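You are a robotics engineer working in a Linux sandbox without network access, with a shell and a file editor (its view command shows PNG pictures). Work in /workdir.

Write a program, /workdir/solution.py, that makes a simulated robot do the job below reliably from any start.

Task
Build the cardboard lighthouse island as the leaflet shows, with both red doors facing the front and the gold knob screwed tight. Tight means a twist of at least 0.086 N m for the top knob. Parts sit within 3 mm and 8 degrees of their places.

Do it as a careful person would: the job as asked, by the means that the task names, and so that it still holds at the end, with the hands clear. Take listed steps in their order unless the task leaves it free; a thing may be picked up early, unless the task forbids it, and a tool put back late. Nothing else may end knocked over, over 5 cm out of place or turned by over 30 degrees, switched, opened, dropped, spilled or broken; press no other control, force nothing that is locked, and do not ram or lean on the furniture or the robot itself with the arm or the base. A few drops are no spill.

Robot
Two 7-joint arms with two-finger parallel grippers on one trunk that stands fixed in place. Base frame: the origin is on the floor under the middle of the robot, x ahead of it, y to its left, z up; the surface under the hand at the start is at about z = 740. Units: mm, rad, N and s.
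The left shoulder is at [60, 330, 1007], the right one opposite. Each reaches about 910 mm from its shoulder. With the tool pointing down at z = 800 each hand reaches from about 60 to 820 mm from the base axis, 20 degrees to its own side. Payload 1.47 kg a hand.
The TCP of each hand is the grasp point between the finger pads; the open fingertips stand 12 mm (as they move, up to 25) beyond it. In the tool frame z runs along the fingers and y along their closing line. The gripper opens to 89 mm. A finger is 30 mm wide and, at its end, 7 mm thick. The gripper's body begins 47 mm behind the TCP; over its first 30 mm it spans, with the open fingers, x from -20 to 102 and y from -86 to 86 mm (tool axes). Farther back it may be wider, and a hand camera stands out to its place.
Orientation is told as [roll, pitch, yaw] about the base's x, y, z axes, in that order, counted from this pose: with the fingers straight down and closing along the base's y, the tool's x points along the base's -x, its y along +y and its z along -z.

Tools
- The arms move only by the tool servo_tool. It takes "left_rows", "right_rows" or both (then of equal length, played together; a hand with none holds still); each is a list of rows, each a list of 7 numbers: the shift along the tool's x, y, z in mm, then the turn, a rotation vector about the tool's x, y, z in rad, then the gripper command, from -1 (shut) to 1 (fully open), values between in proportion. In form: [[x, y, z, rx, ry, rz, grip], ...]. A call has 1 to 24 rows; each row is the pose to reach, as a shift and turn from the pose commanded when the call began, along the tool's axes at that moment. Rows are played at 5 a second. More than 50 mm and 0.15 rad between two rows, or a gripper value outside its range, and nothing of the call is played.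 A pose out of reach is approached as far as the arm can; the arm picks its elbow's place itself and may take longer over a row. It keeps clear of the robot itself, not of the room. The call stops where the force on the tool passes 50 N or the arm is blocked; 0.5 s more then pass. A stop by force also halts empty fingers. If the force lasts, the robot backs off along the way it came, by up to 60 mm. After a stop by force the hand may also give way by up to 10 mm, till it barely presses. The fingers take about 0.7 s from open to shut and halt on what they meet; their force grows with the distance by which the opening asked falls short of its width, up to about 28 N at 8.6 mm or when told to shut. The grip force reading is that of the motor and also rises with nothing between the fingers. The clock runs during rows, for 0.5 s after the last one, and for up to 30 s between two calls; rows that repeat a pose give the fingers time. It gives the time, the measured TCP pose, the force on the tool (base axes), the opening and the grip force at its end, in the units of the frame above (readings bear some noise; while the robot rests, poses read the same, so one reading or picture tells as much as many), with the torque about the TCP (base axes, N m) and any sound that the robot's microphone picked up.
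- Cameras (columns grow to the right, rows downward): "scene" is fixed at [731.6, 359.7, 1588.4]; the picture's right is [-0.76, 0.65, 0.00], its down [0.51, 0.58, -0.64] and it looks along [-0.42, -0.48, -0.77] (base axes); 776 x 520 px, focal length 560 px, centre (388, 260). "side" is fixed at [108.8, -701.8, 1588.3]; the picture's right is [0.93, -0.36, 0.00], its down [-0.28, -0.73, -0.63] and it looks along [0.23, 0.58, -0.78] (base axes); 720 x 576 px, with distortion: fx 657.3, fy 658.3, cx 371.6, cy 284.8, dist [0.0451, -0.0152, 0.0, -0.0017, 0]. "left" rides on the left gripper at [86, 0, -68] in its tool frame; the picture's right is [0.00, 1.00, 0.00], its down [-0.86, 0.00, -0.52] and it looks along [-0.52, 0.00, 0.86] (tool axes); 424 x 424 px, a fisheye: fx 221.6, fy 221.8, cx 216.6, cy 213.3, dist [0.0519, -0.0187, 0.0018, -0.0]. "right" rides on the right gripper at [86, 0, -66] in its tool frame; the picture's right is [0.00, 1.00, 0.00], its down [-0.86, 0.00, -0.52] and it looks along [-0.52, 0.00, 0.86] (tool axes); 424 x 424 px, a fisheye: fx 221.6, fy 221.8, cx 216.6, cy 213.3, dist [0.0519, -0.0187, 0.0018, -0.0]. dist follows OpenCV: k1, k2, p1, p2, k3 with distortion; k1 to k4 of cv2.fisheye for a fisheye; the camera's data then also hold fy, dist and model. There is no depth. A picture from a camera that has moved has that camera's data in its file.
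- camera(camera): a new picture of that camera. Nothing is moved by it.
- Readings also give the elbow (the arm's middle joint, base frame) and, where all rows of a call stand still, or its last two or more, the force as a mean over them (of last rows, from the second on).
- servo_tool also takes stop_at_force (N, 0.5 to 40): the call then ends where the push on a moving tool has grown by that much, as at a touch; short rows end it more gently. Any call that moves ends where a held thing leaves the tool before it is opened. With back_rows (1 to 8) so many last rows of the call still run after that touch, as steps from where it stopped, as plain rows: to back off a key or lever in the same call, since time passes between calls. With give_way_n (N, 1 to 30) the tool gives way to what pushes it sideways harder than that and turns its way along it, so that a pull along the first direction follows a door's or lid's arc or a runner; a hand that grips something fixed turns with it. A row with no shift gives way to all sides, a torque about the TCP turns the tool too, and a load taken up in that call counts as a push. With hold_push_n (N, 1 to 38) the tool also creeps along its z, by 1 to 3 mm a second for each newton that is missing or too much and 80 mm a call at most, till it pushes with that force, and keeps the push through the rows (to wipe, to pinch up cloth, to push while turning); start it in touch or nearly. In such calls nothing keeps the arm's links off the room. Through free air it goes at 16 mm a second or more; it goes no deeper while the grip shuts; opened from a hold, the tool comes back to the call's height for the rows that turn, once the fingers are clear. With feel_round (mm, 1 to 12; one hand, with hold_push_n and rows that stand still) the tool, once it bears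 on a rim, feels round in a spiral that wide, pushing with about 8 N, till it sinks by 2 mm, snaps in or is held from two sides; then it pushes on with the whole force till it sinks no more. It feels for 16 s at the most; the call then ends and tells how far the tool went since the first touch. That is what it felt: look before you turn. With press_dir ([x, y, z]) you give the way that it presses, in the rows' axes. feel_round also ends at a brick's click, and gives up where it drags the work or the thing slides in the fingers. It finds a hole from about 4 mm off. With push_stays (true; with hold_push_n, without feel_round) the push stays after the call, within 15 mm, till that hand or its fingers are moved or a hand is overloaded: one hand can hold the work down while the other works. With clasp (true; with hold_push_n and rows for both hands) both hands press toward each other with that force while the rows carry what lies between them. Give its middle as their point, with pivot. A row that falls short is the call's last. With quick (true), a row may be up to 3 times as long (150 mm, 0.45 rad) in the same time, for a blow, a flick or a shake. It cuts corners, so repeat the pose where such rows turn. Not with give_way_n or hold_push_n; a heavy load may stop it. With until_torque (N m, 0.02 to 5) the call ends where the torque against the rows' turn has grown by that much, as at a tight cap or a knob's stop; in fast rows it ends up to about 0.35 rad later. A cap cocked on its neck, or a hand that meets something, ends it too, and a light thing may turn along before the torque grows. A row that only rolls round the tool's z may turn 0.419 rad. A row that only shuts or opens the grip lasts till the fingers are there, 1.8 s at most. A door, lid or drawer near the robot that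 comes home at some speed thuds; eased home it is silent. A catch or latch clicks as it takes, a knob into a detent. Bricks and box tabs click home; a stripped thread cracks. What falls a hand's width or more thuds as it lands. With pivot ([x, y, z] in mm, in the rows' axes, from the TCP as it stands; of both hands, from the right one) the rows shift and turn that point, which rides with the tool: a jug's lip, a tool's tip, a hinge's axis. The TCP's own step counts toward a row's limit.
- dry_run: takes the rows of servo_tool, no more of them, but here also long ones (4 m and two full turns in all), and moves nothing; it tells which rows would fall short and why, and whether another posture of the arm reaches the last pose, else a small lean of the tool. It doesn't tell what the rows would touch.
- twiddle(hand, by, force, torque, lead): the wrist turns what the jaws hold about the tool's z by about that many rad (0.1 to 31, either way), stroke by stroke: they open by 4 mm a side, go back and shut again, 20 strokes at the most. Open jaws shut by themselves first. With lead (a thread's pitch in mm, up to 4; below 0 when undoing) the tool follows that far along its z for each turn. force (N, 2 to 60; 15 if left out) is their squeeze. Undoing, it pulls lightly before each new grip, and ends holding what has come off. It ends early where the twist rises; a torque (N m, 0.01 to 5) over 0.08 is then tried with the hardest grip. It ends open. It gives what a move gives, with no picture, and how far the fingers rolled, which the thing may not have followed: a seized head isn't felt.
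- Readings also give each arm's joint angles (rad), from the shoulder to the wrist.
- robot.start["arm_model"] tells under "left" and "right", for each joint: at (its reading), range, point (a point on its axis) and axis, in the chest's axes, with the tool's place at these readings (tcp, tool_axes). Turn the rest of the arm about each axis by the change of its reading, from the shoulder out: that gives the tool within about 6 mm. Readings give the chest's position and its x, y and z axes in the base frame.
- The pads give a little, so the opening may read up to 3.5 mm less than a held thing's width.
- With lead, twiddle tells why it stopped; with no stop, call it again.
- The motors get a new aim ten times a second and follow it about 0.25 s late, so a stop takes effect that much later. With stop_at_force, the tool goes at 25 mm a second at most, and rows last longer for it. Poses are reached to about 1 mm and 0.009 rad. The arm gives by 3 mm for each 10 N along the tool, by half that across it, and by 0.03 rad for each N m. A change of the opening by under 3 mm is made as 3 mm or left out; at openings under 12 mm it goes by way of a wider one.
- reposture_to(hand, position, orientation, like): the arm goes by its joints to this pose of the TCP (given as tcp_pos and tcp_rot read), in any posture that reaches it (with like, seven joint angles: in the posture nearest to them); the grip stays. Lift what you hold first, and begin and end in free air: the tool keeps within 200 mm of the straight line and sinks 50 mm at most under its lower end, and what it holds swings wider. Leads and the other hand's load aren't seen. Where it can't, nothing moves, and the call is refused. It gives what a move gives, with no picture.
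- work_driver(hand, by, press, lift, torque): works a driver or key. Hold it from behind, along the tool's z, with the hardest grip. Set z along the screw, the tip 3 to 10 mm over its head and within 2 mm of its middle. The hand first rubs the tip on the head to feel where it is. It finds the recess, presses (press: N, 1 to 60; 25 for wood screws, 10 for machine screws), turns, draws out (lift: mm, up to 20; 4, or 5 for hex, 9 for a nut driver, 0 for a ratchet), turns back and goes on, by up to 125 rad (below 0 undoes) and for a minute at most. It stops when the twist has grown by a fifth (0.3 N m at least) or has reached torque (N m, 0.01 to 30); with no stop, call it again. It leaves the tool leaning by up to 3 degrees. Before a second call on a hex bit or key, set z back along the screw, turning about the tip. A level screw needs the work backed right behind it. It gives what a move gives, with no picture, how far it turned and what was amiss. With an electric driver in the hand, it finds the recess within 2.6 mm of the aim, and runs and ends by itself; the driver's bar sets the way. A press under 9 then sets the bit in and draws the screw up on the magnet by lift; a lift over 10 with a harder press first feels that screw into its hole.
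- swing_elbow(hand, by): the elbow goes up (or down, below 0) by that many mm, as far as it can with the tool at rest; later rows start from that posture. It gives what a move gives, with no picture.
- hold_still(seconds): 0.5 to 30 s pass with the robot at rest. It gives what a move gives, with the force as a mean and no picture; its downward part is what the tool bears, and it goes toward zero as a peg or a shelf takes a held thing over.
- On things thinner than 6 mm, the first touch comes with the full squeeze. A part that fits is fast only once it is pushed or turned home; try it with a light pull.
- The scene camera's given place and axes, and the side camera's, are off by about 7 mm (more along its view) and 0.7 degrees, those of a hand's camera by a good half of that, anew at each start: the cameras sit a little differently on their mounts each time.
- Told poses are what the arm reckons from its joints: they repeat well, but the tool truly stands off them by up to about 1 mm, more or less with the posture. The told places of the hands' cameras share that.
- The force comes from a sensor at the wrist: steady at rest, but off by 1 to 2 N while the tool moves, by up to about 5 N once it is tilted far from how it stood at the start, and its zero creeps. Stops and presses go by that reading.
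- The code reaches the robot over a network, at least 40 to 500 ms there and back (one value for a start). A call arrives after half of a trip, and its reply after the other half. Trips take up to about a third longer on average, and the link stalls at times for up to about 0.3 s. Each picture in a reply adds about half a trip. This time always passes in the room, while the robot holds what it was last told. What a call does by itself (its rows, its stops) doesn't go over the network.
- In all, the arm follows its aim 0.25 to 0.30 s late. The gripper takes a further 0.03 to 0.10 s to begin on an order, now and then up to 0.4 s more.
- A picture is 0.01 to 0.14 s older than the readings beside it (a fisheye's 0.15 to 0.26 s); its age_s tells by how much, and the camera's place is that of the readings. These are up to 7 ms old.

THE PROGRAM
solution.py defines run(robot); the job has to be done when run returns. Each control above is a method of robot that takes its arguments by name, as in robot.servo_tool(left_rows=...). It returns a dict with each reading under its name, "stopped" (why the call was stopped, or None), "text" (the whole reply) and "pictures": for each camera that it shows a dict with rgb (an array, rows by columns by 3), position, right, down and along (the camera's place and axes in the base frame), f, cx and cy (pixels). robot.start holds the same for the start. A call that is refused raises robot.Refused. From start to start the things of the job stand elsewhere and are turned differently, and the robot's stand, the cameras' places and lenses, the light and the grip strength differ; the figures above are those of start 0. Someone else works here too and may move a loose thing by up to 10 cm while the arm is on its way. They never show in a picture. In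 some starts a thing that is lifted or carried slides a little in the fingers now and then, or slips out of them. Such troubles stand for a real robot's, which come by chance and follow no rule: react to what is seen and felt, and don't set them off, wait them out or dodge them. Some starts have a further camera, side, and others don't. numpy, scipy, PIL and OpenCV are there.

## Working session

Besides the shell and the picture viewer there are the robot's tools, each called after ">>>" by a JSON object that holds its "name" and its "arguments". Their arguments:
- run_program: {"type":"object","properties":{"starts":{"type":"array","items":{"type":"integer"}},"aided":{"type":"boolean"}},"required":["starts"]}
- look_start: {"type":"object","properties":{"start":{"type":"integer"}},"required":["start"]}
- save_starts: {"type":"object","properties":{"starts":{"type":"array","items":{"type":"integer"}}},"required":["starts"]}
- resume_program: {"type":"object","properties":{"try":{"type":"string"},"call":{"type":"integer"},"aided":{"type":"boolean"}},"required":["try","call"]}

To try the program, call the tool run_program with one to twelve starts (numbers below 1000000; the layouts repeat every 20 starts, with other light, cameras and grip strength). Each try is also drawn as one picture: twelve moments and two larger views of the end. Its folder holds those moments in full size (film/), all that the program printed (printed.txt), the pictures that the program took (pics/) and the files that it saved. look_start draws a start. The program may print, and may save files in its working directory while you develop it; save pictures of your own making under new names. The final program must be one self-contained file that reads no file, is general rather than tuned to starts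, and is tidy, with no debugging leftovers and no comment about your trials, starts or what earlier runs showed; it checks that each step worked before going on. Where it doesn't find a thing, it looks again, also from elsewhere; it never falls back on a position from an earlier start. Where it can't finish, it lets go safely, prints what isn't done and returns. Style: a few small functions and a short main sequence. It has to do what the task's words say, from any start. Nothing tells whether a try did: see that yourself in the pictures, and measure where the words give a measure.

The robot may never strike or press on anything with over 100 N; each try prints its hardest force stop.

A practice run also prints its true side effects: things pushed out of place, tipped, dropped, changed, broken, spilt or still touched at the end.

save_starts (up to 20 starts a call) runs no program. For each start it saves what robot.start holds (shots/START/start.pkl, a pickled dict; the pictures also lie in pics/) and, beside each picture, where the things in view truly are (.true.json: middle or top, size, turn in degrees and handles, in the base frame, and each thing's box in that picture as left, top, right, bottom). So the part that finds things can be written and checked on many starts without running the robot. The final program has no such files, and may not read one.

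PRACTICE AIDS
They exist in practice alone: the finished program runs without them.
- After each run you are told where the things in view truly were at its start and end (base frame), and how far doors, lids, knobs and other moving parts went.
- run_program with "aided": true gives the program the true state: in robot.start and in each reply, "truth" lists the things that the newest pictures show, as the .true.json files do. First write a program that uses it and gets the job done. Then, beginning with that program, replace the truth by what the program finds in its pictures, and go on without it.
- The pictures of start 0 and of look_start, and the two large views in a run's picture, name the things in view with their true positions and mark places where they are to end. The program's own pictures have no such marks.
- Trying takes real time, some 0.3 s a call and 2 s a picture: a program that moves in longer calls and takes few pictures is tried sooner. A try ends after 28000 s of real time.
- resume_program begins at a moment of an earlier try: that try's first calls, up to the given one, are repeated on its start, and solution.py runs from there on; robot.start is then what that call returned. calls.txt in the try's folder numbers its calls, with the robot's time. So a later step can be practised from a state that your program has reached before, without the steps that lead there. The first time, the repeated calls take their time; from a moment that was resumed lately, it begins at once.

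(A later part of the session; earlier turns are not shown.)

```bash
cd /workdir/dev; ls; wc -l src/*; cat src/50_hand.py
```

```text
base.pkl
base2.pkl
basic.py
build.py
drop.py
dv.py
e.py
e1.py
e2.py
e3.py
e4.py
ed.py
exp.py
fa.txt
faults.py
geo.py
lint.py
m1.py
m2.py
m3.py
m4.py
m5.py
m6.py
m7.py
meas.py
mkdrops.py
mkfaults.py
mkloads.py
more48.py
plain.py
rec.py
replay.py
say.py
show.py
sol.py
solution_033.py
solution_036.py
solution_037.py
src
src_024
src_025
src_027
src_028
src_029
src_032
src_033a
src_033b
src_036
src_036b
src_037
t1.py
t10.py
t11.py
t12.py
t13.py
t14.py
t15.py
t16.py
t17.py
t18.py
t19.py
t2.py
t20.py
t21.py
t22.py
t23.py
t24.py
t25.py
t26.py
t27.py
t28.py
t29.py
t29b.py
t3.py
t30.py
t31.py
t32.py
t33.py
t34.py
t35.py
t36.py
t37.py
t38.py
t4.py
t40.py
t41.py
t42.py
t43.py
t44.py
t45.py
t46.py
t47.py
t48.py
t49.py
t5.py
t50.py
t51.py
t51b.py
t52.py
t52b.py
t53.py
t54.py
t55.py
t56.py
t57.py
t6.py
t7.py
t8.py
t9.py
t_det.py
t_ho.py
t_k.py
t_knob.py
t_knob2.py
t_knob3.py
t_knob4.py
t_knob5.py
t_plan.py
t_s10.py
t_sail.py
t_survey.py
t_tr.py
variants.py
x.py
  183 src/10_geo.py
  149 src/20_kit.py
  240 src/30_view.py
  192 src/40_find.py
  250 src/50_hand.py
  159 src/60_plan.py
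  256 src/70_table.py
  470 src/80_job.py
 1899 total


# ---------------------------------------------------------------- moving a hand

ARM_LENGTH, WRIST_BACK, WRIST_OFFSET, GAP = 632, 247, 76, 10
WRIST = np.vstack([ring(r, -np.sqrt(50 ** 2 - r ** 2), count=count) for r, count in ((10, 5), (30, 10), (46, 16))])


class Trouble(Exception):
    """A step that went wrong and may be tried again."""


class Moved(Trouble):
    """A part has to be looked for round a point."""

    def __init__(self, message, point):
        super().__init__(message)
        self.point = point


class Misheld(Trouble):
    """The load has to be put down and taken anew."""


class BaseMoved(Trouble):
    """The base has to be found anew."""


def tool_at(position, yaw):
    return frame(position, (0, 0, yaw)) @ DOWN


def split_lean(tool):
    """A tool's orientation as a yaw and a lean (rotation vector) from straight down."""
    lean = turn_between((0, 0, -1), tool[:3, 2])
    return yaw_of(frame(turn=-lean) @ tool @ DOWN), lean


class Hand:
    def __init__(self, robot, name):
        self.robot, self.name, self.side = robot, name, 1 if name == 'left' else -1
        self.shoulder = np.array([60, 330 * self.side, 1007])
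        self.reply, self.bias, self.asked, self.tan = robot.start, np.zeros(3), OPEN, None
        self.load, self.width, self.goal, self.shunned = None, 0, None, []
        self.rest = self.upright_at((280, 430 * self.side, 1090), np.pi)
        self.told_mount = self.mount = inv(self.pose) @ camera_frame(robot.start['pictures'][name])

    @property
    def opening(self):
        return self.reply[self.name + '_grip_width']

    @property
    def joints(self):
        return np.array(self.reply[self.name + '_joint angles'])

    @property
    def twisted(self):
        """Whether the upper arm has rolled away from the elbow-up posture, in which the arm is steadiest."""
        return abs(self.joints[2]) > 0.8

    @property
    def points(self):
        """Points all over the hand and its load, in the tool's frame."""
        points = hand_points(round(self.opening), round(max(self.asked, self.opening)))
        return np.vstack([points, apply(self.load.pose, self.load.part.points)]) if self.load else points

    @property
    def pose(self):
        T = frame(self.reply[self.name + '_tcp_pos'] + self.bias)
        T[:3, :3] = Rotation.from_euler('xyz', self.reply[self.name + '_tcp_rot']).as_matrix()
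        return T @ DOWN

    def bearing(self, position):
        return np.arctan2(position[1] - self.shoulder[1], position[0] - self.shoulder[0])

    def wound(self, tool):
        """How far the last joint is wound from its one end (0) toward the other (two pi)."""
        return self.side * (split_lean(tool)[0] - self.bearing(tool[:3, 3])) % (2 * np.pi)

    def yaw_for(self, position, wound):
        return self.bearing(position) + self.side * wound

    def upright_at(self, position, wound):
        return tool_at(position, self.yaw_for(position, wound))

    def overreach(self, tool):
        """By how much the arm would have to be longer to take this pose easily."""
        x, y, z = apply(inv(tool), self.shoulder)
        return np.hypot(np.hypot(x, y) - WRIST_OFFSET, z + WRIST_BACK) - ARM_LENGTH

    def wrist_points(self, tool):
        """Points on the underside of the wrist and the forearm's end."""
        wrist = apply(tool, (*WRIST_OFFSET * unit(apply(inv(tool), self.shoulder)[:2]), -WRIST_BACK))
        back = unit(self.shoulder - wrist)
        middles = wrist + grid((0, 61), (-60, 61), 0, 60).reshape(-1, 3) @ [back, np.cross(back, (0, 0, 1)), back]
        return (middles[:, None] + WRIST).reshape(-1, 3)

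    def within_reach(self, tool):
        """The pose, shifted toward the shoulder as far as needed."""
        while self.overreach(tool) > 0:
            tool = frame(5 * unit((self.shoulder - tool[:3, 3]) * (1, 1, 0))) @ tool
        return tool

    def path(self, start, end, step):
        """Poses along a straight line; the yaw takes the way round that the last joint allows."""
        (yaw0, lean0), lean1 = split_lean(start), split_lean(end)[1]
        turn = self.yaw_for(end[:3, 3], self.wound(end)) - self.yaw_for(start[:3, 3], self.wound(start))
        shift = end[:3, 3] - start[:3, 3]
        if norm(shift) < 150 and abs(wrap(turn)) < 0.1:
            turn = wrap(turn)
        count = int(max(norm(shift) / step, (abs(turn) + norm(lean1 - lean0)) / 0.14)) + 1
        return [frame(start[:3, 3] + f * shift, lean0 + f * (lean1 - lean0)) @ spin(yaw0 + f * turn) @ DOWN
                for f in np.arange(1, count + 1) / count]

    def order(self, control, **arguments):
        try:
            self.reply = getattr(self.robot, control)(**arguments)
        except self.robot.Refused as refusal:
            raise Trouble(f'{control} was refused ({refusal})')

    def is_at(self, tool):
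        miss = inv(tool) @ self.pose
        return norm(miss[:3, 3]) < 4 and norm(turn_of(miss)) < 0.04

    def play(self, poses, **options):
        """Goes through the poses; tells whether it got to the last."""
        start, grip = self.pose, float(np.clip(2 * self.asked / OPEN - 1, -1, 1))
        for i in range(0, len(poses), 22):
            steps = [inv(start) @ pose for pose in poses[i:i + 22]]
            rows = [[*map(float, T[:3, 3]), *map(float, turn_of(T)), grip] for T in steps]
            self.order('servo_tool', **{self.name + '_rows': rows}, **options)
            start = start @ steps[-1]
            if self.reply['stopped'] or i + 22 < len(poses) and not self.is_at(start):
                return False
        return self.is_at(start)

    def go(self, *waypoints, step=45, **options):
        poses = [self.pose]
        for waypoint in waypoints:
            poses += self.path(poses[-1], waypoint, step)
        return self.play(poses[1:] + poses[-1:], **options)

    def arrive(self, tool):
        """Makes sure that the last move has ended at a pose."""
        if not self.reply['stopped'] and not self.is_at(tool) and norm((self.pose - tool)[:3, 3]) < 12:
            self.go(tool)
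        if self.load:
            self.check_load()
        if not self.is_at(tool):
            raise Trouble(f"the {self.name} hand didn't arrive ({self.reply['stopped'] or 'out of reach'})")

    def move(self, *waypoints, step=45):
        self.go(*waypoints, step=step)
        self.arrive(waypoints[-1])

    def rise(self, height):
        self.move(self.within_reach(up(height) @ self.pose), step=20)

    def press_down(self, force):
        self.play([self.pose] * 6, hold_push_n=force, press_dir=(-self.pose[2, :3]).tolist())

    def weigh(self):
        self.order('hold_still', seconds=2)
        return -self.reply[self.name + '_ft_force'][2]

    def reposture(self, tool):
        """Goes to a pose by the joints, into the elbow-up posture. The way there has to be free all round."""
        angles = Rotation.from_matrix((tool @ DOWN)[:3, :3]).as_euler('xyz')
        like = [0.15 - self.side * self.bearing(tool[:3, 3]), 0, 0, 1.7, 0, 1.3, self.wound(tool) - np.pi]
        try:
            self.order('reposture_to', hand=self.name, position=tool[:3, 3].tolist(), orientation=angles.tolist(),
                       like=like)
        except Trouble:
            print('      refused', self.pose[:3, 3], tool[:3, 3], self.joints)  #LOG
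            self.move(tool)

    def chain(self, joints):
        """How the tool stands at these joint angles, compared with the arm's model."""
        model, T = self.robot.start['arm_model'][self.name], frame(self.robot.start['chest position'])
        for at, point, axis, angle in zip(model['at'], model['point'], model['axis'], joints):
            T = T @ frame(point, np.multiply(axis, angle - at)) @ frame(np.negative(point))
        return T

    def picture(self):
        return self.robot.camera(camera=self.name)['pictures'][self.name]

    def look(self):
        picture = self.picture()
        tool = camera_frame(picture) @ inv(self.told_mount)
        self.bias = self.bias + tool[:3, 3] - self.pose[:3, 3]
        return View(picture, tool, self.mount, self.opening, self.tan)

    def calibrate(self, tools, travel):
        """Travels to each pose and looks, first four times at the base; returns the board's pose and the views."""
        def error_of(view, errors):
            return self.chain(joints[views.index(view)] + errors) @ inv(self.chain(joints[views.index(view)]))

        pictures, mounts, joints = [], [], []
        for tool in tools:
            travel(self, tool)
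            pictures.append(self.picture())
            mounts.append(inv(self.pose) @ camera_frame(pictures[-1]))
            joints.append(self.joints)
        told = mounts[0] @ frame(turn=np.mean([turn_of(inv(mounts[0]) @ T) for T in mounts], 0))
        told[:3, 3] = np.mean([T[:3, 3] for T in mounts], 0)
        views = [View(picture, camera_frame(picture) @ inv(told), told, OPEN) for picture in pictures]
        found = calibrate_views(views, told, error_of)
        if found is None:
            raise Trouble(f"the {self.name} camera doesn't see the base well")
        self.told_mount, (self.mount, board) = told, found
        self.tan = np.median(np.vstack([view.mat_tones(board) for view in views]), 0)
        for view in views:
            view.tan = self.tan
        return board, views

    def viewpoints(self, board, round_number=0):
        """Four poses that look at the base and four that look over this hand's side of the table."""
        middle, tools = apply(board, (-25, 20 * self.side, 0)), []
        for wound, pitch in np.array([(45, 22), (135, -14), (225, 22), (315, -14)]) * DEG:
            tool = self.upright_at(middle, wound) @ frame(turn=(0, -pitch, 0))
            back = 265 / -tool[2, 2]
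            tools.append(tool @ frame((back * 0.15 - 65, 0, -back)))
        for x, y, wound in (-110, 190, 270), (-40, 330, 200), (90, 300, 120), (40, 280, 40):
            place = apply(board, (x, (y + 60 * (round_number % 2)) * self.side, 265))
            tools.append(self.upright_at(place, (30 + (wound - 30 + 75 * round_number) % 300) * DEG))
        return [self.within_reach(tool) for tool in tools]

    def set_fingers(self, opening):
        self.asked = float(np.clip(opening, 0, OPEN))
        self.play([self.pose] * 2)

    def close_on(self, width):
        """Squeezes a thing of that width gently, as card needs; tells whether it is between the fingers."""
        self.set_fingers(width - 4.5)
        print('      grip', width, round(self.opening, 1), self.reply[self.name + '_gripper_force'], self.reply[self.name + '_ft_force'])  #LOG
        self.width = width
        return self.holds and self.opening < width + 2

    @property
    def holds(self):
        return self.opening > self.asked + 1.7

    def check_load(self):
        if not self.holds:
            name, self.load = self.load.name, None
            raise Moved(f'the {name} slipped out', self.pose[:3, 3])

    def let_go(self):
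        self.set_fingers(self.width + GAP)
        self.load = None
```

```bash
cd /workdir/dev; cat src/80_job.py; cat x.py
```

```text
# ---------------------------------------------------------------- taking parts


def face_door(table, thing):
    """The thing as seen from near, its frame turned to its door, and whether that door was seen."""
    hand = table.nearer_hand(thing.middle)
    for more in 0, np.pi, np.pi / 2, -np.pi / 2:
        view = table.peek(hand, thing.middle, yaw_of(thing.pose) + more)
        thing = table.confirm(thing, [view])
        others = [(other.part, other.pose) for other in table.loose if other is not thing]
        turned = door_pose(thing, [view], table.screens + others)
        if turned is not None:
            thing.pose = turned
            return thing, True
    return thing, False


def plan_taking_over(table, room, giver, held, width):
    """The other hand's plan to set the next part, with a grasp that it can get while the giver holds the part so."""
    taker, step = table.other(giver), table.steps[0]
    meeting = functools.partial(plan_meeting, giver, taker, step.name, held, width)
    return Plan(taker, room, step, seat=table.board @ step.place, suits=meeting)


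def plan_standing(table, room, hand, held, width):
    """The poses (one or none) of a hand that stands the next part, held so, on a free spot of the mat."""
    tools = frame(table.free_spot(room, hand)) @ [spin(yaw * DEG) @ held for yaw in range(0, 360, 15)]
    tool = best_pose(hand, room, tools, width, 3, 60)[1]
    return [] if tool is None or PARTS[table.steps[0].name].stem else [tool]


def choose_plan(table, step, thing, oriented=True):
    """The best plan to take a thing, and what has to follow before it can be set: nothing, set_down or hand_over.

    A thing whose door hasn't been seen isn't oriented; it can only be set down where the door shows."""
    room, seat = table.room(without=thing), table.board @ step.place
    for seat, test, sequel in [(seat, None, None), (None, plan_standing, set_down),
                               (None, plan_taking_over, hand_over), (None, None, set_down)]:
        plans = [Plan(hand, room, step, thing.pose, seat, test and functools.partial(test, table, room, hand))
                 for hand in table.hands if oriented or sequel is set_down]
        if any(plans):
            return min(filter(None, plans), key=lambda plan: plan.cost - (plan.hand.goal is not None)
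                       + 0.006 * norm(plan.hand.shoulder - thing.middle)), sequel
    return None, None


def plan_drag(table, thing):
    """The hand, the pose of its shut fingertips on top of a thing, and the shift toward open ground; or None."""
    def hindrance(shift):
        blocked = sum((room.over(points + share * shift)[:, 0] > points[:, 2] + 2).mean() for share in (0.3, 0.6, 1))
        return 300 * blocked + room.crowding(top + shift)

    room, points = table.room(without=thing), apply(thing.pose, thing.part.points)
    top = np.append(thing.middle[:2], max(solid.top(thing.pose, thing.middle, 2) for solid in thing.part.solids))
    leans = np.vstack([ring(angle * DEG, 0, count=count) for angle, count in ((0, 3), (12, 8), (25, 12), (40, 12))])
    upright = [spin(yaw * DEG) @ DOWN @ up(-fingertip(0)) for yaw in range(0, 360, 20)]
    tools = [frame(top, lean) @ tool for lean in leans for tool in upright]
    for shift in sorted(ring(35, 0, count=16), key=hindrance)[:4]:
        for hand in table.nearer_hand(top), table.other(table.nearer_hand(top)):
            clear = [tool for tool in tools if room.rise(hand, frame(shift) @ tool, hand_points(0))[0] < 2]
            tool = best_pose(hand, room, np.reshape(clear, (-1, 4, 4)), 0, 2, 40)[1]
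            if tool is not None:
                return hand, tool, shift
    return None


def drag(table, thing):
    """Draws a thing that can't be grasped a little way, by pressing lightly on its top."""
    plan = plan_drag(table, thing)
    if not plan:
        table.forget(thing)
        raise Trouble(f'no hand reaches the {thing.name}')
    hand, tool, shift = plan
    print('   drag', hand.name, tool[:3, 3], shift, split_lean(tool)[1] / DEG)  #LOG
    hand.asked = 0
    table.travel(hand, up(25) @ tool)
    hand.go(up(-5) @ tool, step=2, stop_at_force=1.5)
    hand.go(frame(shift) @ hand.pose, step=3, hold_push_n=4, press_dir=(-hand.pose[2, :3]).tolist())
    hand.rise(40)
    table.forget(thing)
    raise Moved(f'the {thing.name} had to be drawn into the open', thing.middle + shift)


def loosen(hand, bare_weight):
    """Stands the load upright in its hole and draws it halfway out, making sure that the holder doesn't come along."""
    pose = hand.pose @ hand.load.pose
    hole, from_hole = apply(pose, (0, 0, 8)), spin(yaw_of(pose)) @ up(-8) @ inv(hand.load.pose)
    for lean in np.vstack([np.zeros(3), ring(2 * DEG, 0, count=4)]):
        tool = frame(hole, lean) @ from_hole
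        hand.move(tool, up(9) @ tool, step=2)
        if hand.weigh() < bare_weight + 0.4:
            print('      weight', round(-hand.reply[hand.name + '_ft_force'][2] - bare_weight, 2))  #LOG
            return
        print('      HEAVY', round(-hand.reply[hand.name + '_ft_force'][2] - bare_weight, 2))  #LOG
        hand.go(tool, step=2, stop_at_force=3)
    hand.let_go()
    raise Moved('the holder comes along', hole)


def grip(table, plan, thing, lift=24):
    """Closes the fingers on a thing and lifts it a little."""
    hand, closing = plan.hand, plan.take[:3, 1]
    outward = unit((0, 0, 1) - closing[2] * closing)
    clearance = max(apply(thing.pose, thing.part.corners)[:, 2].max() + 33 - plan.take[2, 3], 15)
    hand.asked = plan.width + GAP
    table.travel(hand, frame(outward * clearance) @ plan.take)
    if not hand.go(plan.take, step=8, stop_at_force=5) and not hand.is_at(plan.take):
        raise Trouble(f'the fingers met something beside the {thing.name}')
    in_hole = thing.part.stem and tilt_of(thing.pose) < 10 * DEG
    bare_weight = hand.weigh() if in_hole else 0
    if not hand.close_on(plan.width):
        raise Trouble(f'the fingers did not close on the {thing.name}')
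    hand.load = Thing(thing.name, inv(hand.pose) @ plan.take @ inv(plan.grasp))
    hand.load.pose[1, 3] = inv(plan.grasp)[1, 3]
    table.forget(thing)
    if in_hole:
        loosen(hand, bare_weight)
    hand.move(frame(outward * lift) @ hand.pose, step=8)
    hand.check_load()


def see_load(hand, touching=False):
    """Looks at what the hand holds and follows it if it has slid in the fingers; returns the view.

    A picture tells little about the distance, so the load is hardly moved along the line of sight. A far slide is
    looked for only in free air, and not for the sail, which shows its edge."""
    def fitted(across, pitch, sigma, reaches):
        pivot = view.tool @ facing @ frame((across, 0, 0), (0, pitch, 0))
        pose, support = fit_pose([view], load.part, pivot @ inv(facing) @ load.pose, sigma, reaches, (), pivot)
        moved = inv(view.tool) @ pose @ inv(load.pose)
        doubt = 0.004 * norm(apply(moved, load.middle) - load.middle) + 0.3 * norm(turn_of(moved))
        return support.mean() - doubt, moved

    view, load = hand.look(), hand.load
    hand.check_load()
    sight = load.middle - hand.mount[:3, 3]
    facing = frame(load.middle, (0, np.arctan2(sight[0], sight[2]), 0))
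    fits = [fitted(0, 0, [1, 1, 0.03, 0.005, 0.01, 0.005], (4, 3, 2, 1.5, 1.5))]
    doubtful = fits[0][0] < 0.65 and not touching and load.name != 'sail'
    for across, pitch in itertools.product((-8, -4, 0, 4, 8), (-0.2, 0, 0.2)) if doubtful else ():
        merit, moved = fitted(across, pitch, [2, 1, 0.2, 0.01, 0.06, 0.01], (6, 4, 3, 2, 1.5))
        fits.append((merit - 0.06, moved))
    merit, moved = max(fits, key=lambda found: found[0])
    print(f'      held {fits[0][0]:.2f}/{merit:.2f}', np.r_[apply(moved, load.middle) - load.middle, turn_of(moved) / DEG].round(1), hand.opening)  #LOG
    if merit < LEAST_MATCH:
        raise Misheld(f'the {load.name} lies wrongly in the fingers')
    load.pose = moved @ load.pose
    return view


def hand_over(table, giver):
    """Passes a part to the other hand, which takes it so that it can set it."""
    taker, name, held = table.other(giver), giver.load.name, inv(giver.load.pose)
    plan = plan_taking_over(table, table.room(), giver, held, giver.width)
    if not plan:
        raise Misheld(f'the {name} cannot be passed to the {taker.name} hand')
    offer, take = plan_meeting(giver, taker, name, held, giver.width, plan.grasp, plan.width)
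    grasp = inv(offer @ giver.load.pose) @ take
    table.travel(giver, offer)
    see_load(giver)
    offered = Thing(name, giver.pose @ giver.load.pose)
    taker.asked = plan.width + GAP + 6
    taker.move(offered.pose @ grasp @ up(-60))
    views, sigma = [taker.look()], np.array([4, 4, 4, 0.02, 0.02, 0.02])
    screens = [(Shape(fingers(round(giver.width))), giver.pose)]
    offered = refit(fit_silhouette(offered, views, sigma), views, screens, sigma / 4, (3, 2, 1.5))
    print(f'      offered {offered.match:.2f}', offered.middle - apply(giver.pose, giver.load.middle), [round(norm(split_lean(t)[1]) / DEG) for t in (offer, taker.pose)], round(giver.wound(offer) / DEG), round(taker.wound(taker.pose) / DEG))  #LOG
    taken = taker.go(offered.pose @ grasp, step=8, stop_at_force=4) and taker.close_on(plan.width)
    if taken:
        taker.load = Thing(name, inv(grasp))
    leaving = giver if taken else taker
    leaving.let_go()
    leaving.move(leaving.pose @ up(-70), step=15)
    table.park(leaving)
    if not taken:
        raise Trouble(f'the {name} could not be passed on')


def look_closely(table, step, thing):
    """The thing as the hand that is to take it sees it, from where it will come and, if it is slim, from the side."""
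    plan, _ = choose_plan(table, step, thing)
    hand = plan.hand if plan else table.nearer_hand(thing.middle)
    yaws = [split_lean(plan.take)[0] if plan else 0]
    if thing.part.stem or thing.tilted:
        yaws.insert(0, yaws[0] + np.pi / 2 * hand.side * np.sign(np.pi - hand.wound(tool_at(thing.middle, yaws[0]))))
    hand.asked = min(plan.width + GAP, OPEN) if plan and not thing.part.stem else OPEN
    return table.confirm(thing, [table.peek(hand, thing.middle, yaw) for yaw in yaws])


def take(table, step, attempt):
    """Finds a step's part and gets it into a hand that can set it."""
    thing = table.find(step.name, attempt)
    thing, oriented = face_door(table, thing) if thing.part.door else (look_closely(table, step, thing), True)
    plan, sequel = choose_plan(table, step, thing, oriented)
    if not plan:
        return drag(table, thing)
    hand = plan.hand  #LOG
    print(f'   plan {sequel and sequel.__name__} {hand.name} cost {plan.cost:.1f} match {thing.match:.2f} lean', round(norm(split_lean(plan.take)[1]) / DEG), 'wound', round(hand.wound(plan.take) / DEG), inv(plan.grasp)[:3, 3].round(), thing.middle.round(1), 'tilt', round(tilt_of(thing.pose) / DEG))  #LOG
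    grip(table, plan, thing)
    if sequel:
        sequel(table, plan.hand)
    if sequel is set_down:
        raise Trouble(f'the {step.name} had to be moved to a freer spot')


# ---------------------------------------------------------------- setting parts

NEAR_MISSES = np.vstack([np.zeros((2, 3)), ring(1.1, 0, count=5), ring(2.3, 0, count=8)])


def aim(table, step, hand, place, stuck=False):
    """Looks at the load and the base; returns the tool's pose with the load at a place on the board.

    A load that is stuck lies where the line of sight to it meets the peg's axis, or else the peg's top."""
    view, load = see_load(hand, stuck), hand.load
    pose = view.tool @ load.pose
    board = table.see_board(view, apply(table.board @ place, (0, 0, step.meets)), [(load.part, pose)])
    if stuck:
        miss, sight = (board @ place - pose)[:3, 3], (pose - view.camera)[:3, 3] / (pose - view.camera)[2, 3]
        rise = miss[:2] @ sight[:2] / (sight[:2] @ sight[:2] + 0.1)
        rise = rise if rise - miss[2] < step.caught else miss[2] + step.meets
        print(f'      stuck at {-miss[2]:.1f} > {rise - miss[2]:.1f} meets {step.meets:.1f}', (sight * rise - miss)[:2])  #LOG
        load.pose = inv(view.tool) @ frame(sight * np.clip(rise, -7, 7)) @ pose
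    seated = board @ place @ inv(load.pose)
    hand.mount = up(0.4 * (board - table.board)[2, 3]) @ hand.mount
    return seated


def line_up(table, step, hand):
    """Carries the load over its place; returns that place on the board and the tool's pose for it."""
    may_rise, headroom = seat_limits(step)
    for _ in range(3):
        tools = alike(step.name, table.board @ step.place) @ inv(hand.load.pose)
        tool = best_pose(hand, table.room(), tools, hand.width, may_rise + 3, headroom - 12)[1]
        if tool is None:
            raise Misheld(f'the {step.name} cannot be set as it is held')
        place = inv(table.board) @ tool @ hand.load.pose
        table.travel(hand, up(step.stroke + 20) @ tool)
        seated = aim(table, step, hand, place)
        if norm((seated - tool)[:3, 3]) < 5 and norm(turn_of(seated @ inv(tool))) < 4 * DEG:
            return place, seated
    raise Misheld(f'the {step.name} keeps sliding in the fingers')


def lower(step, hand, seated, lowest, force):
    """Lowers the load, slowly where it meets its peg or hole, till it is down or stuck."""
    for _ in range(4):
        heights = [(hand.pose - seated)[2, 3]]
        while heights[-1] > lowest:
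            heights.append(max(heights[-1] - (1.2 if -4 < heights[-1] - step.meets < 10 else 4), lowest))
        if hand.go(*[up(z) @ seated for z in heights], stop_at_force=force - 1):
            break
        touched = hand.pose[2, 3]
        hand.press_down(force)
        if hand.pose[2, 3] > touched - 1.2:
            break
    print(f'      push left {(hand.pose - seated)[2, 3]:.1f} lowest {lowest:.1f} meets {step.meets:.1f}', (hand.pose - seated)[:2, 3], hand.reply[hand.name + '_ft_force'])  #LOG
    hand.check_load()


def push_on(table, step, hand):
    """Sets the load as far down as the hand has room, trying round about if it catches, and lets go."""
    place, seated = line_up(table, step, hand)
    points = hand_points(round(hand.width), round(hand.width + GAP))
    lowest = max(min(table.room().rise(hand, seated, points)[0], seat_limits(step)[0] + 2), step.rests - 1)
    hand.move(up(step.stroke + 8) @ seated, step=8)
    for number, miss in enumerate(NEAR_MISSES):
        on, force = (hand.pose - seated)[2, 3] < step.caught, min(4 + number / 2, 7)
        lower(step, hand, seated if on else frame(miss) @ seated, lowest, force)
        if (hand.pose - seated)[2, 3] > lowest + 2.5:
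            seated = aim(table, step, hand, place, stuck=True)
        if (hand.pose - seated)[2, 3] < max(lowest + 3.2, step.caught if on else 0):
            hand.let_go()
            return hand.rise(50)
        if (hand.pose - seated)[2, 3] > step.caught:
            hand.go(up(force + 1) @ hand.pose)
    raise Misheld(f"the {step.name} doesn't go on")


def see_seat(table, step, view):
    """A step's place as a view shows it, and the part as it is seen there."""
    seat, part = table.board @ step.place, PARTS[step.name]
    seat = table.see_board(view, seat[:3, 3], [(part, seat)]) @ step.place
    tilt = 0.05 if part.stem else 0.02
    seen = refit(Thing(step.name, seat @ up(step.rests / 2)), [view], table.screens,
                 [0.7, 0.7, 3, tilt, tilt, 0.05], (6, 4, 3, 2, 1.5), seat)
    print(f'      seated {seen.match:.2f}', (inv(seat) @ seen.pose)[:3, 3], turn_of(inv(seat) @ seen.pose) / DEG)  #LOG
    return seat, seen


def is_seated(table, step, hand, yaws):
    """Whether the part sits at its place, as seen from where the hand is (None) or with one of the yaws."""
    least = 0.22 if step.name == 'fir tree' else 0.45
    for yaw in yaws:
        top = apply(table.board @ step.place, (0, 0, PARTS[step.name].height))
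        seat, seen = see_seat(table, step, hand.look() if yaw is None else table.peek(hand, top, yaw))
        if seen.match > least and norm((seen.pose - seat)[:3, 3]) < 4.5 + step.rests:
            return True
    return False


def mind_door(table, step):
    """Looks at a seated part's door from the front, and turns the part on its rod till the door faces that way."""
    hand = table.nearer_hand(table.spot_of(step))
    for distance in 85, 80, 90, 70, 100:
        hand.asked = OPEN
        view = table.peek(hand, apply(table.board @ step.place, (-distance, 0, 0)), yaw_of(table.board))
        seat, seen = see_seat(table, step, view)
        turned = door_pose(seen, [view], table.screens)
        if turned is None:
            continue
        askew = yaw_of(inv(seat) @ turned)
        print(f'      door {askew / DEG:.1f}')  #LOG
        if abs(askew) < 4 * DEG or seen.part.turns != ROUND:
            return
        thing = Thing(step.name, seat @ spin(askew))
        plans = [Plan(each, table.room(), step, thing.pose, seat) for each in table.hands]
        plan = min(plans, key=lambda plan: plan.cost)
        if not plan:
            break
        print(f'   plan {plan.hand.name} cost {plan.cost:.1f} lean', round(norm(split_lean(plan.take)[1]) / DEG), 'wound', round(plan.hand.wound(plan.take) / DEG), inv(plan.grasp)[:3, 3].round())  #LOG
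        grip(table, plan, thing, lift=1.5)
        plan.hand.go(up(1.5) @ seat @ inv(plan.hand.load.pose))
        plan.hand.let_go()
        plan.hand.rise(50)
    raise Trouble(f"the {step.name}'s door doesn't face the front")


def tighten(table, step):
    """Screws the knob down with the fingers, centring them anew every two turns."""
    hand, rolled = table.nearer_hand(table.spot_of(step)), 0
    hand.width, hand.asked = 24.5, 24.5 + GAP
    view = table.peek(hand, apply(table.board @ step.place, (0, 0, 15)), hand.yaw_for(table.board[:3, 3], np.pi))
    for _ in range(7):
        seat = table.see_board(view, table.spot_of(step)) @ step.place
        hand.go(tool_at(apply(seat, (0, 0, 34)), split_lean(hand.pose)[0]), step=8, stop_at_force=6)
        hand.order('twiddle', hand=hand.name, by=12, torque=0.13, lead=1)
        stopped, rolled = hand.reply['stopped'], rolled + hand.reply['fingers rolled']
        hand.let_go()
        view = hand.look()
        seen = refit(Thing(step.name, seat @ up(2)), [view], [], [0.7, 0.7, 3, 0.01, 0.01, 0], (6, 4, 3, 2, 1.5))
        gap = (seen.pose - seat)[2, 3]
        print(f'      twiddle {rolled:.1f} gap {gap:.1f} match {seen.match:.2f}', stopped, (hand.pose - seat)[:3, 3])  #LOG
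        if stopped and 'torque asked' in stopped and (gap < 3 or rolled > 30):
            return hand.rise(50)
        if stopped:
            raise Trouble(f'the knob stopped early ({stopped})')
    raise Trouble("the knob doesn't get tight")


# ---------------------------------------------------------------- the job


def set_down(table, hand):
    """Stands or else lays the load on a free spot of the mat."""
    room, load = table.room(), hand.load
    lying = hand.upright_at(table.free_spot(room, hand) + (0, 0, 40), np.pi / 2)
    tool = [*plan_standing(table, room, hand, inv(load.pose), hand.width), lying][0]
    table.travel(hand, up(40) @ tool)
    hand.go(up(-20) @ tool, step=2, stop_at_force=3)
    table.loose.append(Thing(load.name, hand.pose @ load.pose, 0.5))
    hand.let_go()
    hand.rise(50)


def clear_hands(table, keep_load):
    """Gets the hands free and out of the way."""
    for hand in table.hands:
        if hand.load and not hand.holds:
            hand.load = None
        if hand.holds and not hand.load:
            hand.set_fingers(hand.opening + GAP)
        table.park(hand)
    for hand in table.hands:
        if hand.load and not keep_load:
            set_down(table, hand)
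            table.park(hand)


def mind_boat(table):
    """Looks whether the sail has drawn the boat off its pegs; if so, the boat is the next step again."""
    step = table.take_back('boat')
    if is_seated(table, step, table.nearer_hand(table.spot_of(step)), [0, np.pi / 2, -np.pi / 2]):
        return table.tick_off()
    print('The boat is off its pegs.')
    table.look_around(table.spot_of(step))


def recover(table, trouble, attempt):
    """Frees the hands and finds again what a trouble may have moved."""
    for hand in table.hands:
        hand.shunned += [hand.goal] if hand.goal is not None else []
        hand.goal = None
        if hand.load:
            hand.go(hand.within_reach(up(30) @ hand.pose), step=8)
    clear_hands(table, keep_load=attempt % 2 == 1 and not isinstance(trouble, Misheld))
    if isinstance(trouble, BaseMoved):
        table.board = table.find_base()
    if isinstance(trouble, Moved):
        table.look_around(np.append(trouble.point[:2], table.floor(trouble.point)))
    if table.steps[0].name == 'sail' and not any(hand.load for hand in table.hands):
        mind_boat(table)


def set_part(table, step, attempt):
    """Gets a step's part to its place, going on from however the last attempt ended."""
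    if not any(hand.load for hand in table.hands):
        if attempt and is_seated(table, step, table.nearer_hand(table.spot_of(step)), [attempt - 1]):
            return
        take(table, step, attempt)
    hand = next(hand for hand in table.hands if hand.load)
    push_on(table, step, hand)
    yaw = split_lean(hand.pose)[0]
    if not is_seated(table, step, hand, [None, 0, yaw + np.pi / 2, yaw - np.pi / 2]):
        raise Moved(f'the {step.name} is not at its place', table.spot_of(step))


def do_step(table, step, attempt):
    set_part(table, step, attempt)
    if PARTS[step.name].door:
        mind_door(table, step)
    if step.name == 'gold knob':
        tighten(table, step)
    table.tick_off()


def advance(table):
    """Gets one step further in the leaflet, trying again as long as that makes sense."""
    print('==', table.steps[0].name, table.hands[0].robot.n, round(max(h.reply['time_s'] for h in table.hands)))  #LOG
    done, last = len(table.done), None
    for hand in table.hands:
        hand.goal, hand.shunned = None, []
    for attempt in range(16):
        try:
            if last:
                recover(table, last, attempt)
            while len(table.done) <= done:
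                do_step(table, table.steps[0], attempt)
            return
        except Trouble as trouble:
            print(f'Trouble with the {table.steps[0].name}: {trouble}.')
            last = trouble
    raise last


def give_up(table, trouble):
    print(f'Stopping: {trouble}. Not done:', ', '.join(step.name for step in table.steps) or 'clearing the hands')
    if table.site is not None:
        with contextlib.suppress(Trouble):
            clear_hands(table, keep_load=False)


def run(robot):
    table = Table(robot)
    finish(table)  #LOG
def finish(table):  #LOG
    try:
        if not table.done:  #LOG
            table.begin()  #LOG
        #FINAL table.begin()
        while table.steps:
            save_state(table, len(table.steps))  #LOG
            advance(table)
        clear_hands(table, keep_load=False)
        print('The lighthouse island is built.')
    except Exception as trouble:
        print(__import__('traceback').format_exc()[-900:])  #LOG
        give_up(table, trouble)
def run(robot):
    p = list(robot.start['pictures'].values())[0]['position']
    best = None
    for run_ in RUNS:
        t, = load_state(robot, run_)
        d = min(norm((h.pose @ h.told_mount)[:3, 3] - p) for h in t.hands)
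        if best is None or d < best[0]: best = d, run_
    print('resuming', best)
    t, = load_state(robot, best[1])
    finish(t)
RUNS = ['029_start98/state_6.pkl', '029_start97/state_6.pkl']
```

```bash
cd /workdir/dev; cat src/70_table.py; cat build.py; cat rec.py
```

```text
# ---------------------------------------------------------------- what is on the table

ALOFT, EVERYWHERE = 300, ((-212, 280), (-500, 500))
COLUMN = Shape([disc(150, 700, 1100)])
COLOURS = sorted({part.colour for part in PARTS.values()} - {'cream'})
SEARCHES = (12, COLOURS, 0.45), (38, ['fir'], 0.45), (12, ['cream'], 0.15), (38, ['cream'], 0.15)


def retried(action, tries):
    for number in range(tries - 1):
        try:
            return action(number)
        except Trouble as trouble:
            print(f'Trying again: {trouble}.')
    return action(tries - 1)


class Table:
    """What is known of the base, the built and the loose parts, and the ways of the hands among them.

    site is the board's pose at the beginning; the base may slide away from it, the things round it stay."""

    def __init__(self, robot):
        self.hands = [Hand(robot, 'left'), Hand(robot, 'right')]
        self.steps, self.done, self.model = leaflet_steps(), [], BASE
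        self.site, self.board, self.loose = None, None, []

    def tick_off(self):
        step = self.steps.pop(0)
        self.done.append(step)
        self.model = self.model.joined(PARTS[step.name], step.place)

    def take_back(self, name):
        """Makes a step that was done the next one again."""
        again = next(step for step in self.done if step.name == name)
        others = [step for step in self.done if step is not again]
        self.steps, self.done, self.model = others + [again] + self.steps, [], BASE
        for _ in others:
            self.tick_off()
        return again

    def spot_of(self, step):
        return apply(self.board, step.place[:3, 3])

    @property
    def screens(self):
        return [(self.model, self.board), (HOLDER, self.site), (LEAFLET, self.site)]

    def floor(self, points, wider=0):
        """The height of the table, mat, holder, sea or island under the points."""
        levels = [(solid, self.site) for solid in MAT.solids + HOLDER.solids]
        levels += [(solid, self.board) for solid in BASE.solids[:2]]
        return np.max([solid.top(pose, points, wider) for solid, pose in levels], 0).clip(self.site[2, 3] + TABLE)

    def room(self, without=None):
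        loose = [(thing.part, thing.pose) for thing in self.loose if thing is not without]
        columns = [(COLUMN, frame(hand.shoulder * (1, 1, 0))) for hand in self.hands]
        return Room(self.site, [(MAT, self.site)] + self.screens + loose + columns)

    def free_spot(self, room, hand):
        """The place on the mat with most room round it, on a hand's side."""
        places = apply(self.site, grid((-125, 60), (-300, 301), 0, 25).reshape(-1, 3))
        return min(places, key=lambda place: room.crowding(place) + 0.003 * norm(place - hand.rest[:3, 3]))

    def other(self, hand):
        return self.hands[hand is self.hands[0]]

    def nearer_hand(self, point):
        return min(self.hands, key=lambda hand: norm(hand.shoulder - point))

    def way(self, hand, goal):
        """Poses that take a hand and its load over all that is in the way to a goal."""
        room, points, poses = self.room(), hand.points, [hand.pose] + hand.path(hand.pose, goal, 35)
        floor = self.site[2, 3] + 40
        heights = [pose[2, 3] + max(room.rise(hand, pose, points)[-1] + 10, floor - apply(pose, points)[:, 2].min(), 0)
                   for pose in poses]
        heights = ndimage.maximum_filter1d(heights, 3)
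        heights = np.minimum(np.maximum.accumulate(heights), np.maximum.accumulate(heights[::-1])[::-1])
        return [hand.within_reach(up(z - pose[2, 3]) @ pose) for pose, z in zip(poses, heights)] + [goal]

    def aloft(self, hand, tool):
        """The pose, raised till the hand and its load are well above everything."""
        return hand.within_reach(up(max(self.site[2, 3] + ALOFT - apply(tool, hand.points)[:, 2].min(), 0)) @ tool)

    def reach(self, hand, goal):
        """Takes a hand to a goal: low for a load or a short way, else high up and by the joints."""
        start = hand.pose
        if hand.load or norm((goal - start)[:3, 3]) < 120 and not hand.twisted:
            if hand.go(*self.way(hand, goal)) or hand.reply['stopped']:
                return hand.arrive(goal)
            print('      short', hand.name, hand.joints)  #LOG
            hand.go(*self.way(hand, start))
        hand.move(*self.way(hand, self.aloft(hand, hand.pose)))
        hand.reposture(self.aloft(hand, goal))
        if not hand.is_at(goal):
            hand.move(*self.way(hand, goal))

    def park(self, hand):
        if not hand.is_at(hand.rest):
            self.reach(hand, hand.rest)

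    def travel(self, hand, goal):
        self.park(self.other(hand))
        hand.goal = goal
        self.reach(hand, goal)

    def look_from(self, hand, tool):
        self.travel(hand, hand.within_reach(tool))
        return hand.look()

    def peek(self, hand, point, yaw, height=60):
        """Looks down at a point from as near as is clear, with the camera on the side that the yaw gives."""
        wound = np.clip(hand.wound(tool_at(point, yaw)), 30 * DEG, 330 * DEG)
        tool = hand.within_reach(hand.upright_at(point + (0, 0, height), wound))
        rise = self.room().rise(hand, tool, hand_points(round(hand.asked)))[-1]
        return self.look_from(hand, up(max(rise + 15, 0)) @ tool)

    def see_board(self, view, near, screens=()):
        """The board's pose as this view shows it, exact near a given point; follows the base if it has slid."""
        for doubt, reaches in (1, (4, 3, 2, 1.5, 1.5)), (6, (16, 12, 8, 6, 4, 3, 2, 1.5, 1.5)):
            sigma = [1.5 * doubt, 1.5 * doubt, 1, 0.003, 0.003, 0.006 * doubt]
            board, support = fit_pose([view], self.model, self.board, sigma, reaches, screens, frame(near))
            shift = apply(board @ inv(self.board), near) - near
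            print(f'      board {support.mean():.2f} n {len(support)}', shift, turn_of(board @ inv(self.board)) * 1000)  #LOG
            if support.mean() > 0.5:
                turn = spin(yaw_of(board @ inv(self.board)))
                self.board = frame(near + shift * (1, 1, 0)) @ turn @ frame(-near) @ self.board
                return up(shift[2]) @ self.board
        raise BaseMoved('the base is no longer where it was')

    def find_base(self):
        """Looks for the base from high up."""
        for x, y in itertools.product((400, 520), (-100, 100, -300, 300)):
            hand = self.nearer_hand(np.array([x, y, 1000]))
            self.other(hand).reposture(self.other(hand).rest)
            hand.reposture(hand.within_reach(hand.upright_at((x, y, 1090), np.pi / 4)))
            view = hand.look()
            board = spot_base(view)
            if board is not None:
                return fit_pose([view], self.model, board, [8, 8, 0, 0, 0, 0.03], (8, 6, 4, 3, 2))[0]
        raise Trouble('the base is nowhere to be seen')

    def clashes(self, thing, others):
        """Whether a thing would be where one of the others is, or within the model, the holder or the leaflet."""
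        points = apply(thing.pose, np.vstack([thing.part.body, thing.part.middle]))
        depths = [solid.depth(apply(inv(pose), points)).max() for shape, pose in self.screens for solid in shape.solids]
        return max(depths) > 3.5 or any(other.covers(thing.middle, 3) for other in others)

    def lacking(self, things):
        """The names of the parts that are still to be set and not among the things."""
        wanted = collections.Counter(step.name for step in self.steps)
        return list(wanted - collections.Counter(thing.name for thing in things))

    def fits_in(self, views, xs, ys, seen, elsewhere):
        """Fits of the parts that aren't seen to the patches of their colours within an area of the site."""
        built = [(PARTS[step.name], self.board @ step.place) for step in self.done]
        backdrops, lost, fits = [(CLUTTER, self.site)] + built, self.lacking(seen + elsewhere), []
        for height, colours, quorum in SEARCHES:
            missing = [name for name in self.lacking(seen) if PARTS[name].height >= height]
            colours = [colour for colour in colours if any(PARTS[name].colour == colour for name in missing)]
            known = seen + elsewhere + [thing for thing in fits if thing.match > SURE_MATCH]
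            plane = apply(self.site, grid(xs, ys, 0, 3))
            plane[..., 2] = self.floor(plane) + height
            for colour, spot in spots(views, self.screens, backdrops, self.site[2, 3] + TABLE, plane, colours, quorum):
                if not any(thing.covers(spot) for thing in known):
                    names = [name for name in missing if PARTS[name].colour == colour]
                    fits += identify(views, self.screens, self.floor, spot, names, lost)
        return fits

    def notice(self, views, xs, ys):
        """Brings the loose parts up to date within an area of the site."""
        screens, seen, elsewhere, fits = self.screens, [], [], []
        for thing in self.loose:
            x, y, _ = apply(inv(self.site), thing.middle)
            near = best_views(views, apply(thing.pose, thing.part.body), screens)
            if near and xs[0] < x < xs[1] and ys[0] < y < ys[1]:
                height, tilt = (1.5, 0.06) if thing.tilted else (0.5, 0.02) if thing.part.stem else (0.02, 0.002)
                height, tilt = (0, 0) if thing.lies else (height, tilt)
                again = refit(thing, near, screens, [2, 2, height, tilt, tilt, 0.05], (4, 3, 2, 1.5), least_colour=0.3)
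                print(f'      again {thing.name} {thing.match:.2f}>{again.match:.2f}', again.middle - thing.middle)  #LOG
                (seen if again.match > max(0.7 * thing.match, FAIR_MATCH) else fits).append(again)
            else:
                elsewhere.append(thing)
        lost = self.lacking(seen + elsewhere)
        fits += self.fits_in(views, xs, ys, seen, elsewhere)
        for thing in sorted(fits, key=lambda thing: -thing.evidence * (1 + (thing.name in lost))):
            likely = thing.match > (LEAST_MATCH if thing.name in lost else SURE_MATCH)
            if likely and thing.name in self.lacking(seen) and not self.clashes(thing, seen + elsewhere):
                seen.append(thing)
                if thing.part.door:
                    showing = [view for view in views if colour_match([view], thing.part, thing.pose) > 0.3]
                    turned = door_pose(thing, showing, screens)
                    thing.pose = thing.pose if turned is None else turned
                print(f'      new {thing.name} {thing.match:.2f}', thing.middle, round(tilt_of(thing.pose) / DEG))  #LOG
        self.loose = seen + elsewhere

    def around(self, point, radius):
        """The area of the site round a point."""
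        return [np.clip(np.clip(at, *ends) + (-radius, radius), *ends)
                for at, ends in zip(apply(inv(self.site), point), EVERYWHERE)]

    def forget(self, thing):
        self.loose = [other for other in self.loose if other is not thing]

    def begin(self):
        """Finds the board, fits the cameras' mounts to it and lists the loose parts."""
        start = [View(hand.robot.start['pictures'][hand.name], hand.pose, hand.mount, OPEN) for hand in self.hands]
        boards = [pose for pose in map(spot_base, start) if pose is not None]
        for hand in self.hands:
            hand.go(hand.within_reach(up(max(1080 - hand.pose[2, 3], 0)) @ hand.pose))
            hand.reposture(hand.rest)
        self.site = self.board = boards[0] if boards else self.find_base()
        surveys = [retried(functools.partial(self.survey, hand), 3) for hand in self.hands[::-1]]
        board = np.mean([board for board, _ in surveys], 0)
        self.site = self.board = frame(board[:3, 3], (0, 0, yaw_of(board)))
        for board, views in surveys:
            for view in views:
                view.camera = self.site @ inv(board) @ view.camera
        self.notice(surveys[0][1] + surveys[1][1], *EVERYWHERE)

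    def survey(self, hand, attempt):
        if attempt:
            self.park(hand)
            self.site = self.board = self.find_base()
        return hand.calibrate(hand.viewpoints(self.board, attempt), self.travel)

    def look_around(self, point):
        hand = self.nearer_hand(point)
        views = [self.peek(hand, point, hand.yaw_for(point, wound * DEG), 170) for wound in (70, 180, 290)]
        self.notice(views, *self.around(point, 170))

    def look_everywhere(self, round_number):
        views = []
        for hand in self.hands:
            hand.asked = OPEN
            views += [self.look_from(hand, tool) for tool in hand.viewpoints(self.board, round_number)]
        self.notice(views, *EVERYWHERE)

    def find(self, name, attempt):
        """A loose part; of two alike the one nearer to the base, which may be in the other's way."""
        if all(thing.name != name for thing in self.loose):
            self.look_everywhere(attempt + 1)
        known = [thing for thing in self.loose if thing.name == name]
        if not known:
            raise Trouble(f'the {name} is nowhere to be seen')
        return min(known, key=lambda thing: norm(thing.middle - self.board[:3, 3]))

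    def confirm(self, thing, views):
        """The thing as close views show it; if it is gone, the surroundings are searched."""
        self.notice(views, *self.around(thing.middle, 90))
        for other in self.loose:
            if other.name == thing.name and norm(other.middle - thing.middle) < 8:
                return other
        raise Moved(f'the {thing.name} is no longer where it was', thing.middle)
#!/usr/bin/env python3
# build.py [extra.py ...] : dev build (with recorder and LOG lines); build.py final : clean build
import glob,sys,re,os
os.chdir('/workdir/dev')
src=''.join(open(f).read() for f in sorted(glob.glob('src/*.py')))
open('sol.py','w').write(src)
if sys.argv[1:]==['final']:
    src=''.join(l for l in src.splitlines(True) if not l.rstrip().endswith('#LOG')).replace('#FINAL ','')
else:
    src+=''.join('\n\n'+open(f).read() for f in sys.argv[1:])+open('rec.py').read()
open('../solution.py','w').write(src); compile(src,'solution.py','exec'); print(len(src.splitlines()),'lines')


# ---- dev recorder
import pickle as _pk, time as _tm, traceback as _tb
np.set_printoptions(precision=2, suppress=True, linewidth=170)
class _Rec:
    def __init__(s, r):
        s._r = r; s.start = r.start; s.Refused = r.Refused; s.n = 0; s.f = open('rec.pkl', 'wb'); _pk.dump(('start', {}, r.start), s.f)
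    def __getattr__(s, k):
        def call(**kw):
            try: rep = getattr(s._r, k)(**kw)
            except s.Refused as e:
                _pk.dump((k, kw, 'REFUSED ' + str(e)), s.f); s.f.flush(); raise
            s.n += 1; _pk.dump((k, kw, rep), s.f); s.f.flush(); return rep
        return call
_run = run
def run(robot):
    _run(_Rec(robot))
import types as _ty, sys as _sy
_m = _ty.ModuleType('sol'); _m.__dict__.update(globals()); _sy.modules['sol'] = _m
Step.__new__.__defaults__ = (0, 0)
for _c in (Table, Hand, Thing, Part, Shape, Solid, Plan, View, Step): _c.__module__ = 'sol'
def load_state(robot, path):
    n, table, more = _pk.load(open('/workdir/runs/' + path, 'rb')); robot.n = n
    for h in table.hands: h.robot = robot
    for t in table.loose + [m for m in more if isinstance(m, Thing)]: t.part = PARTS[t.name]
    table.steps = leaflet_steps()[-len(table.steps):]; table.done = leaflet_steps()[:-len(table.steps)]
    return (table, *more)
def save_state(table, tag, *more):
    robot = table.hands[0].robot
    for h in table.hands: h.robot = None
    open('states.txt', 'a').write(f'{tag} {robot.n}\n')
    _pk.dump((robot.n, table, more), open(f'state_{tag}.pkl', 'wb'))
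    for h in table.hands: h.robot = robot
import builtins as _bi
def print(*a, **k):
    with open('log.txt', 'a') as f: _bi.print(*a, file=f)
    if not str(a[0]).startswith((' ', '==', 'left', 'right')): _bi.print(*a)
```

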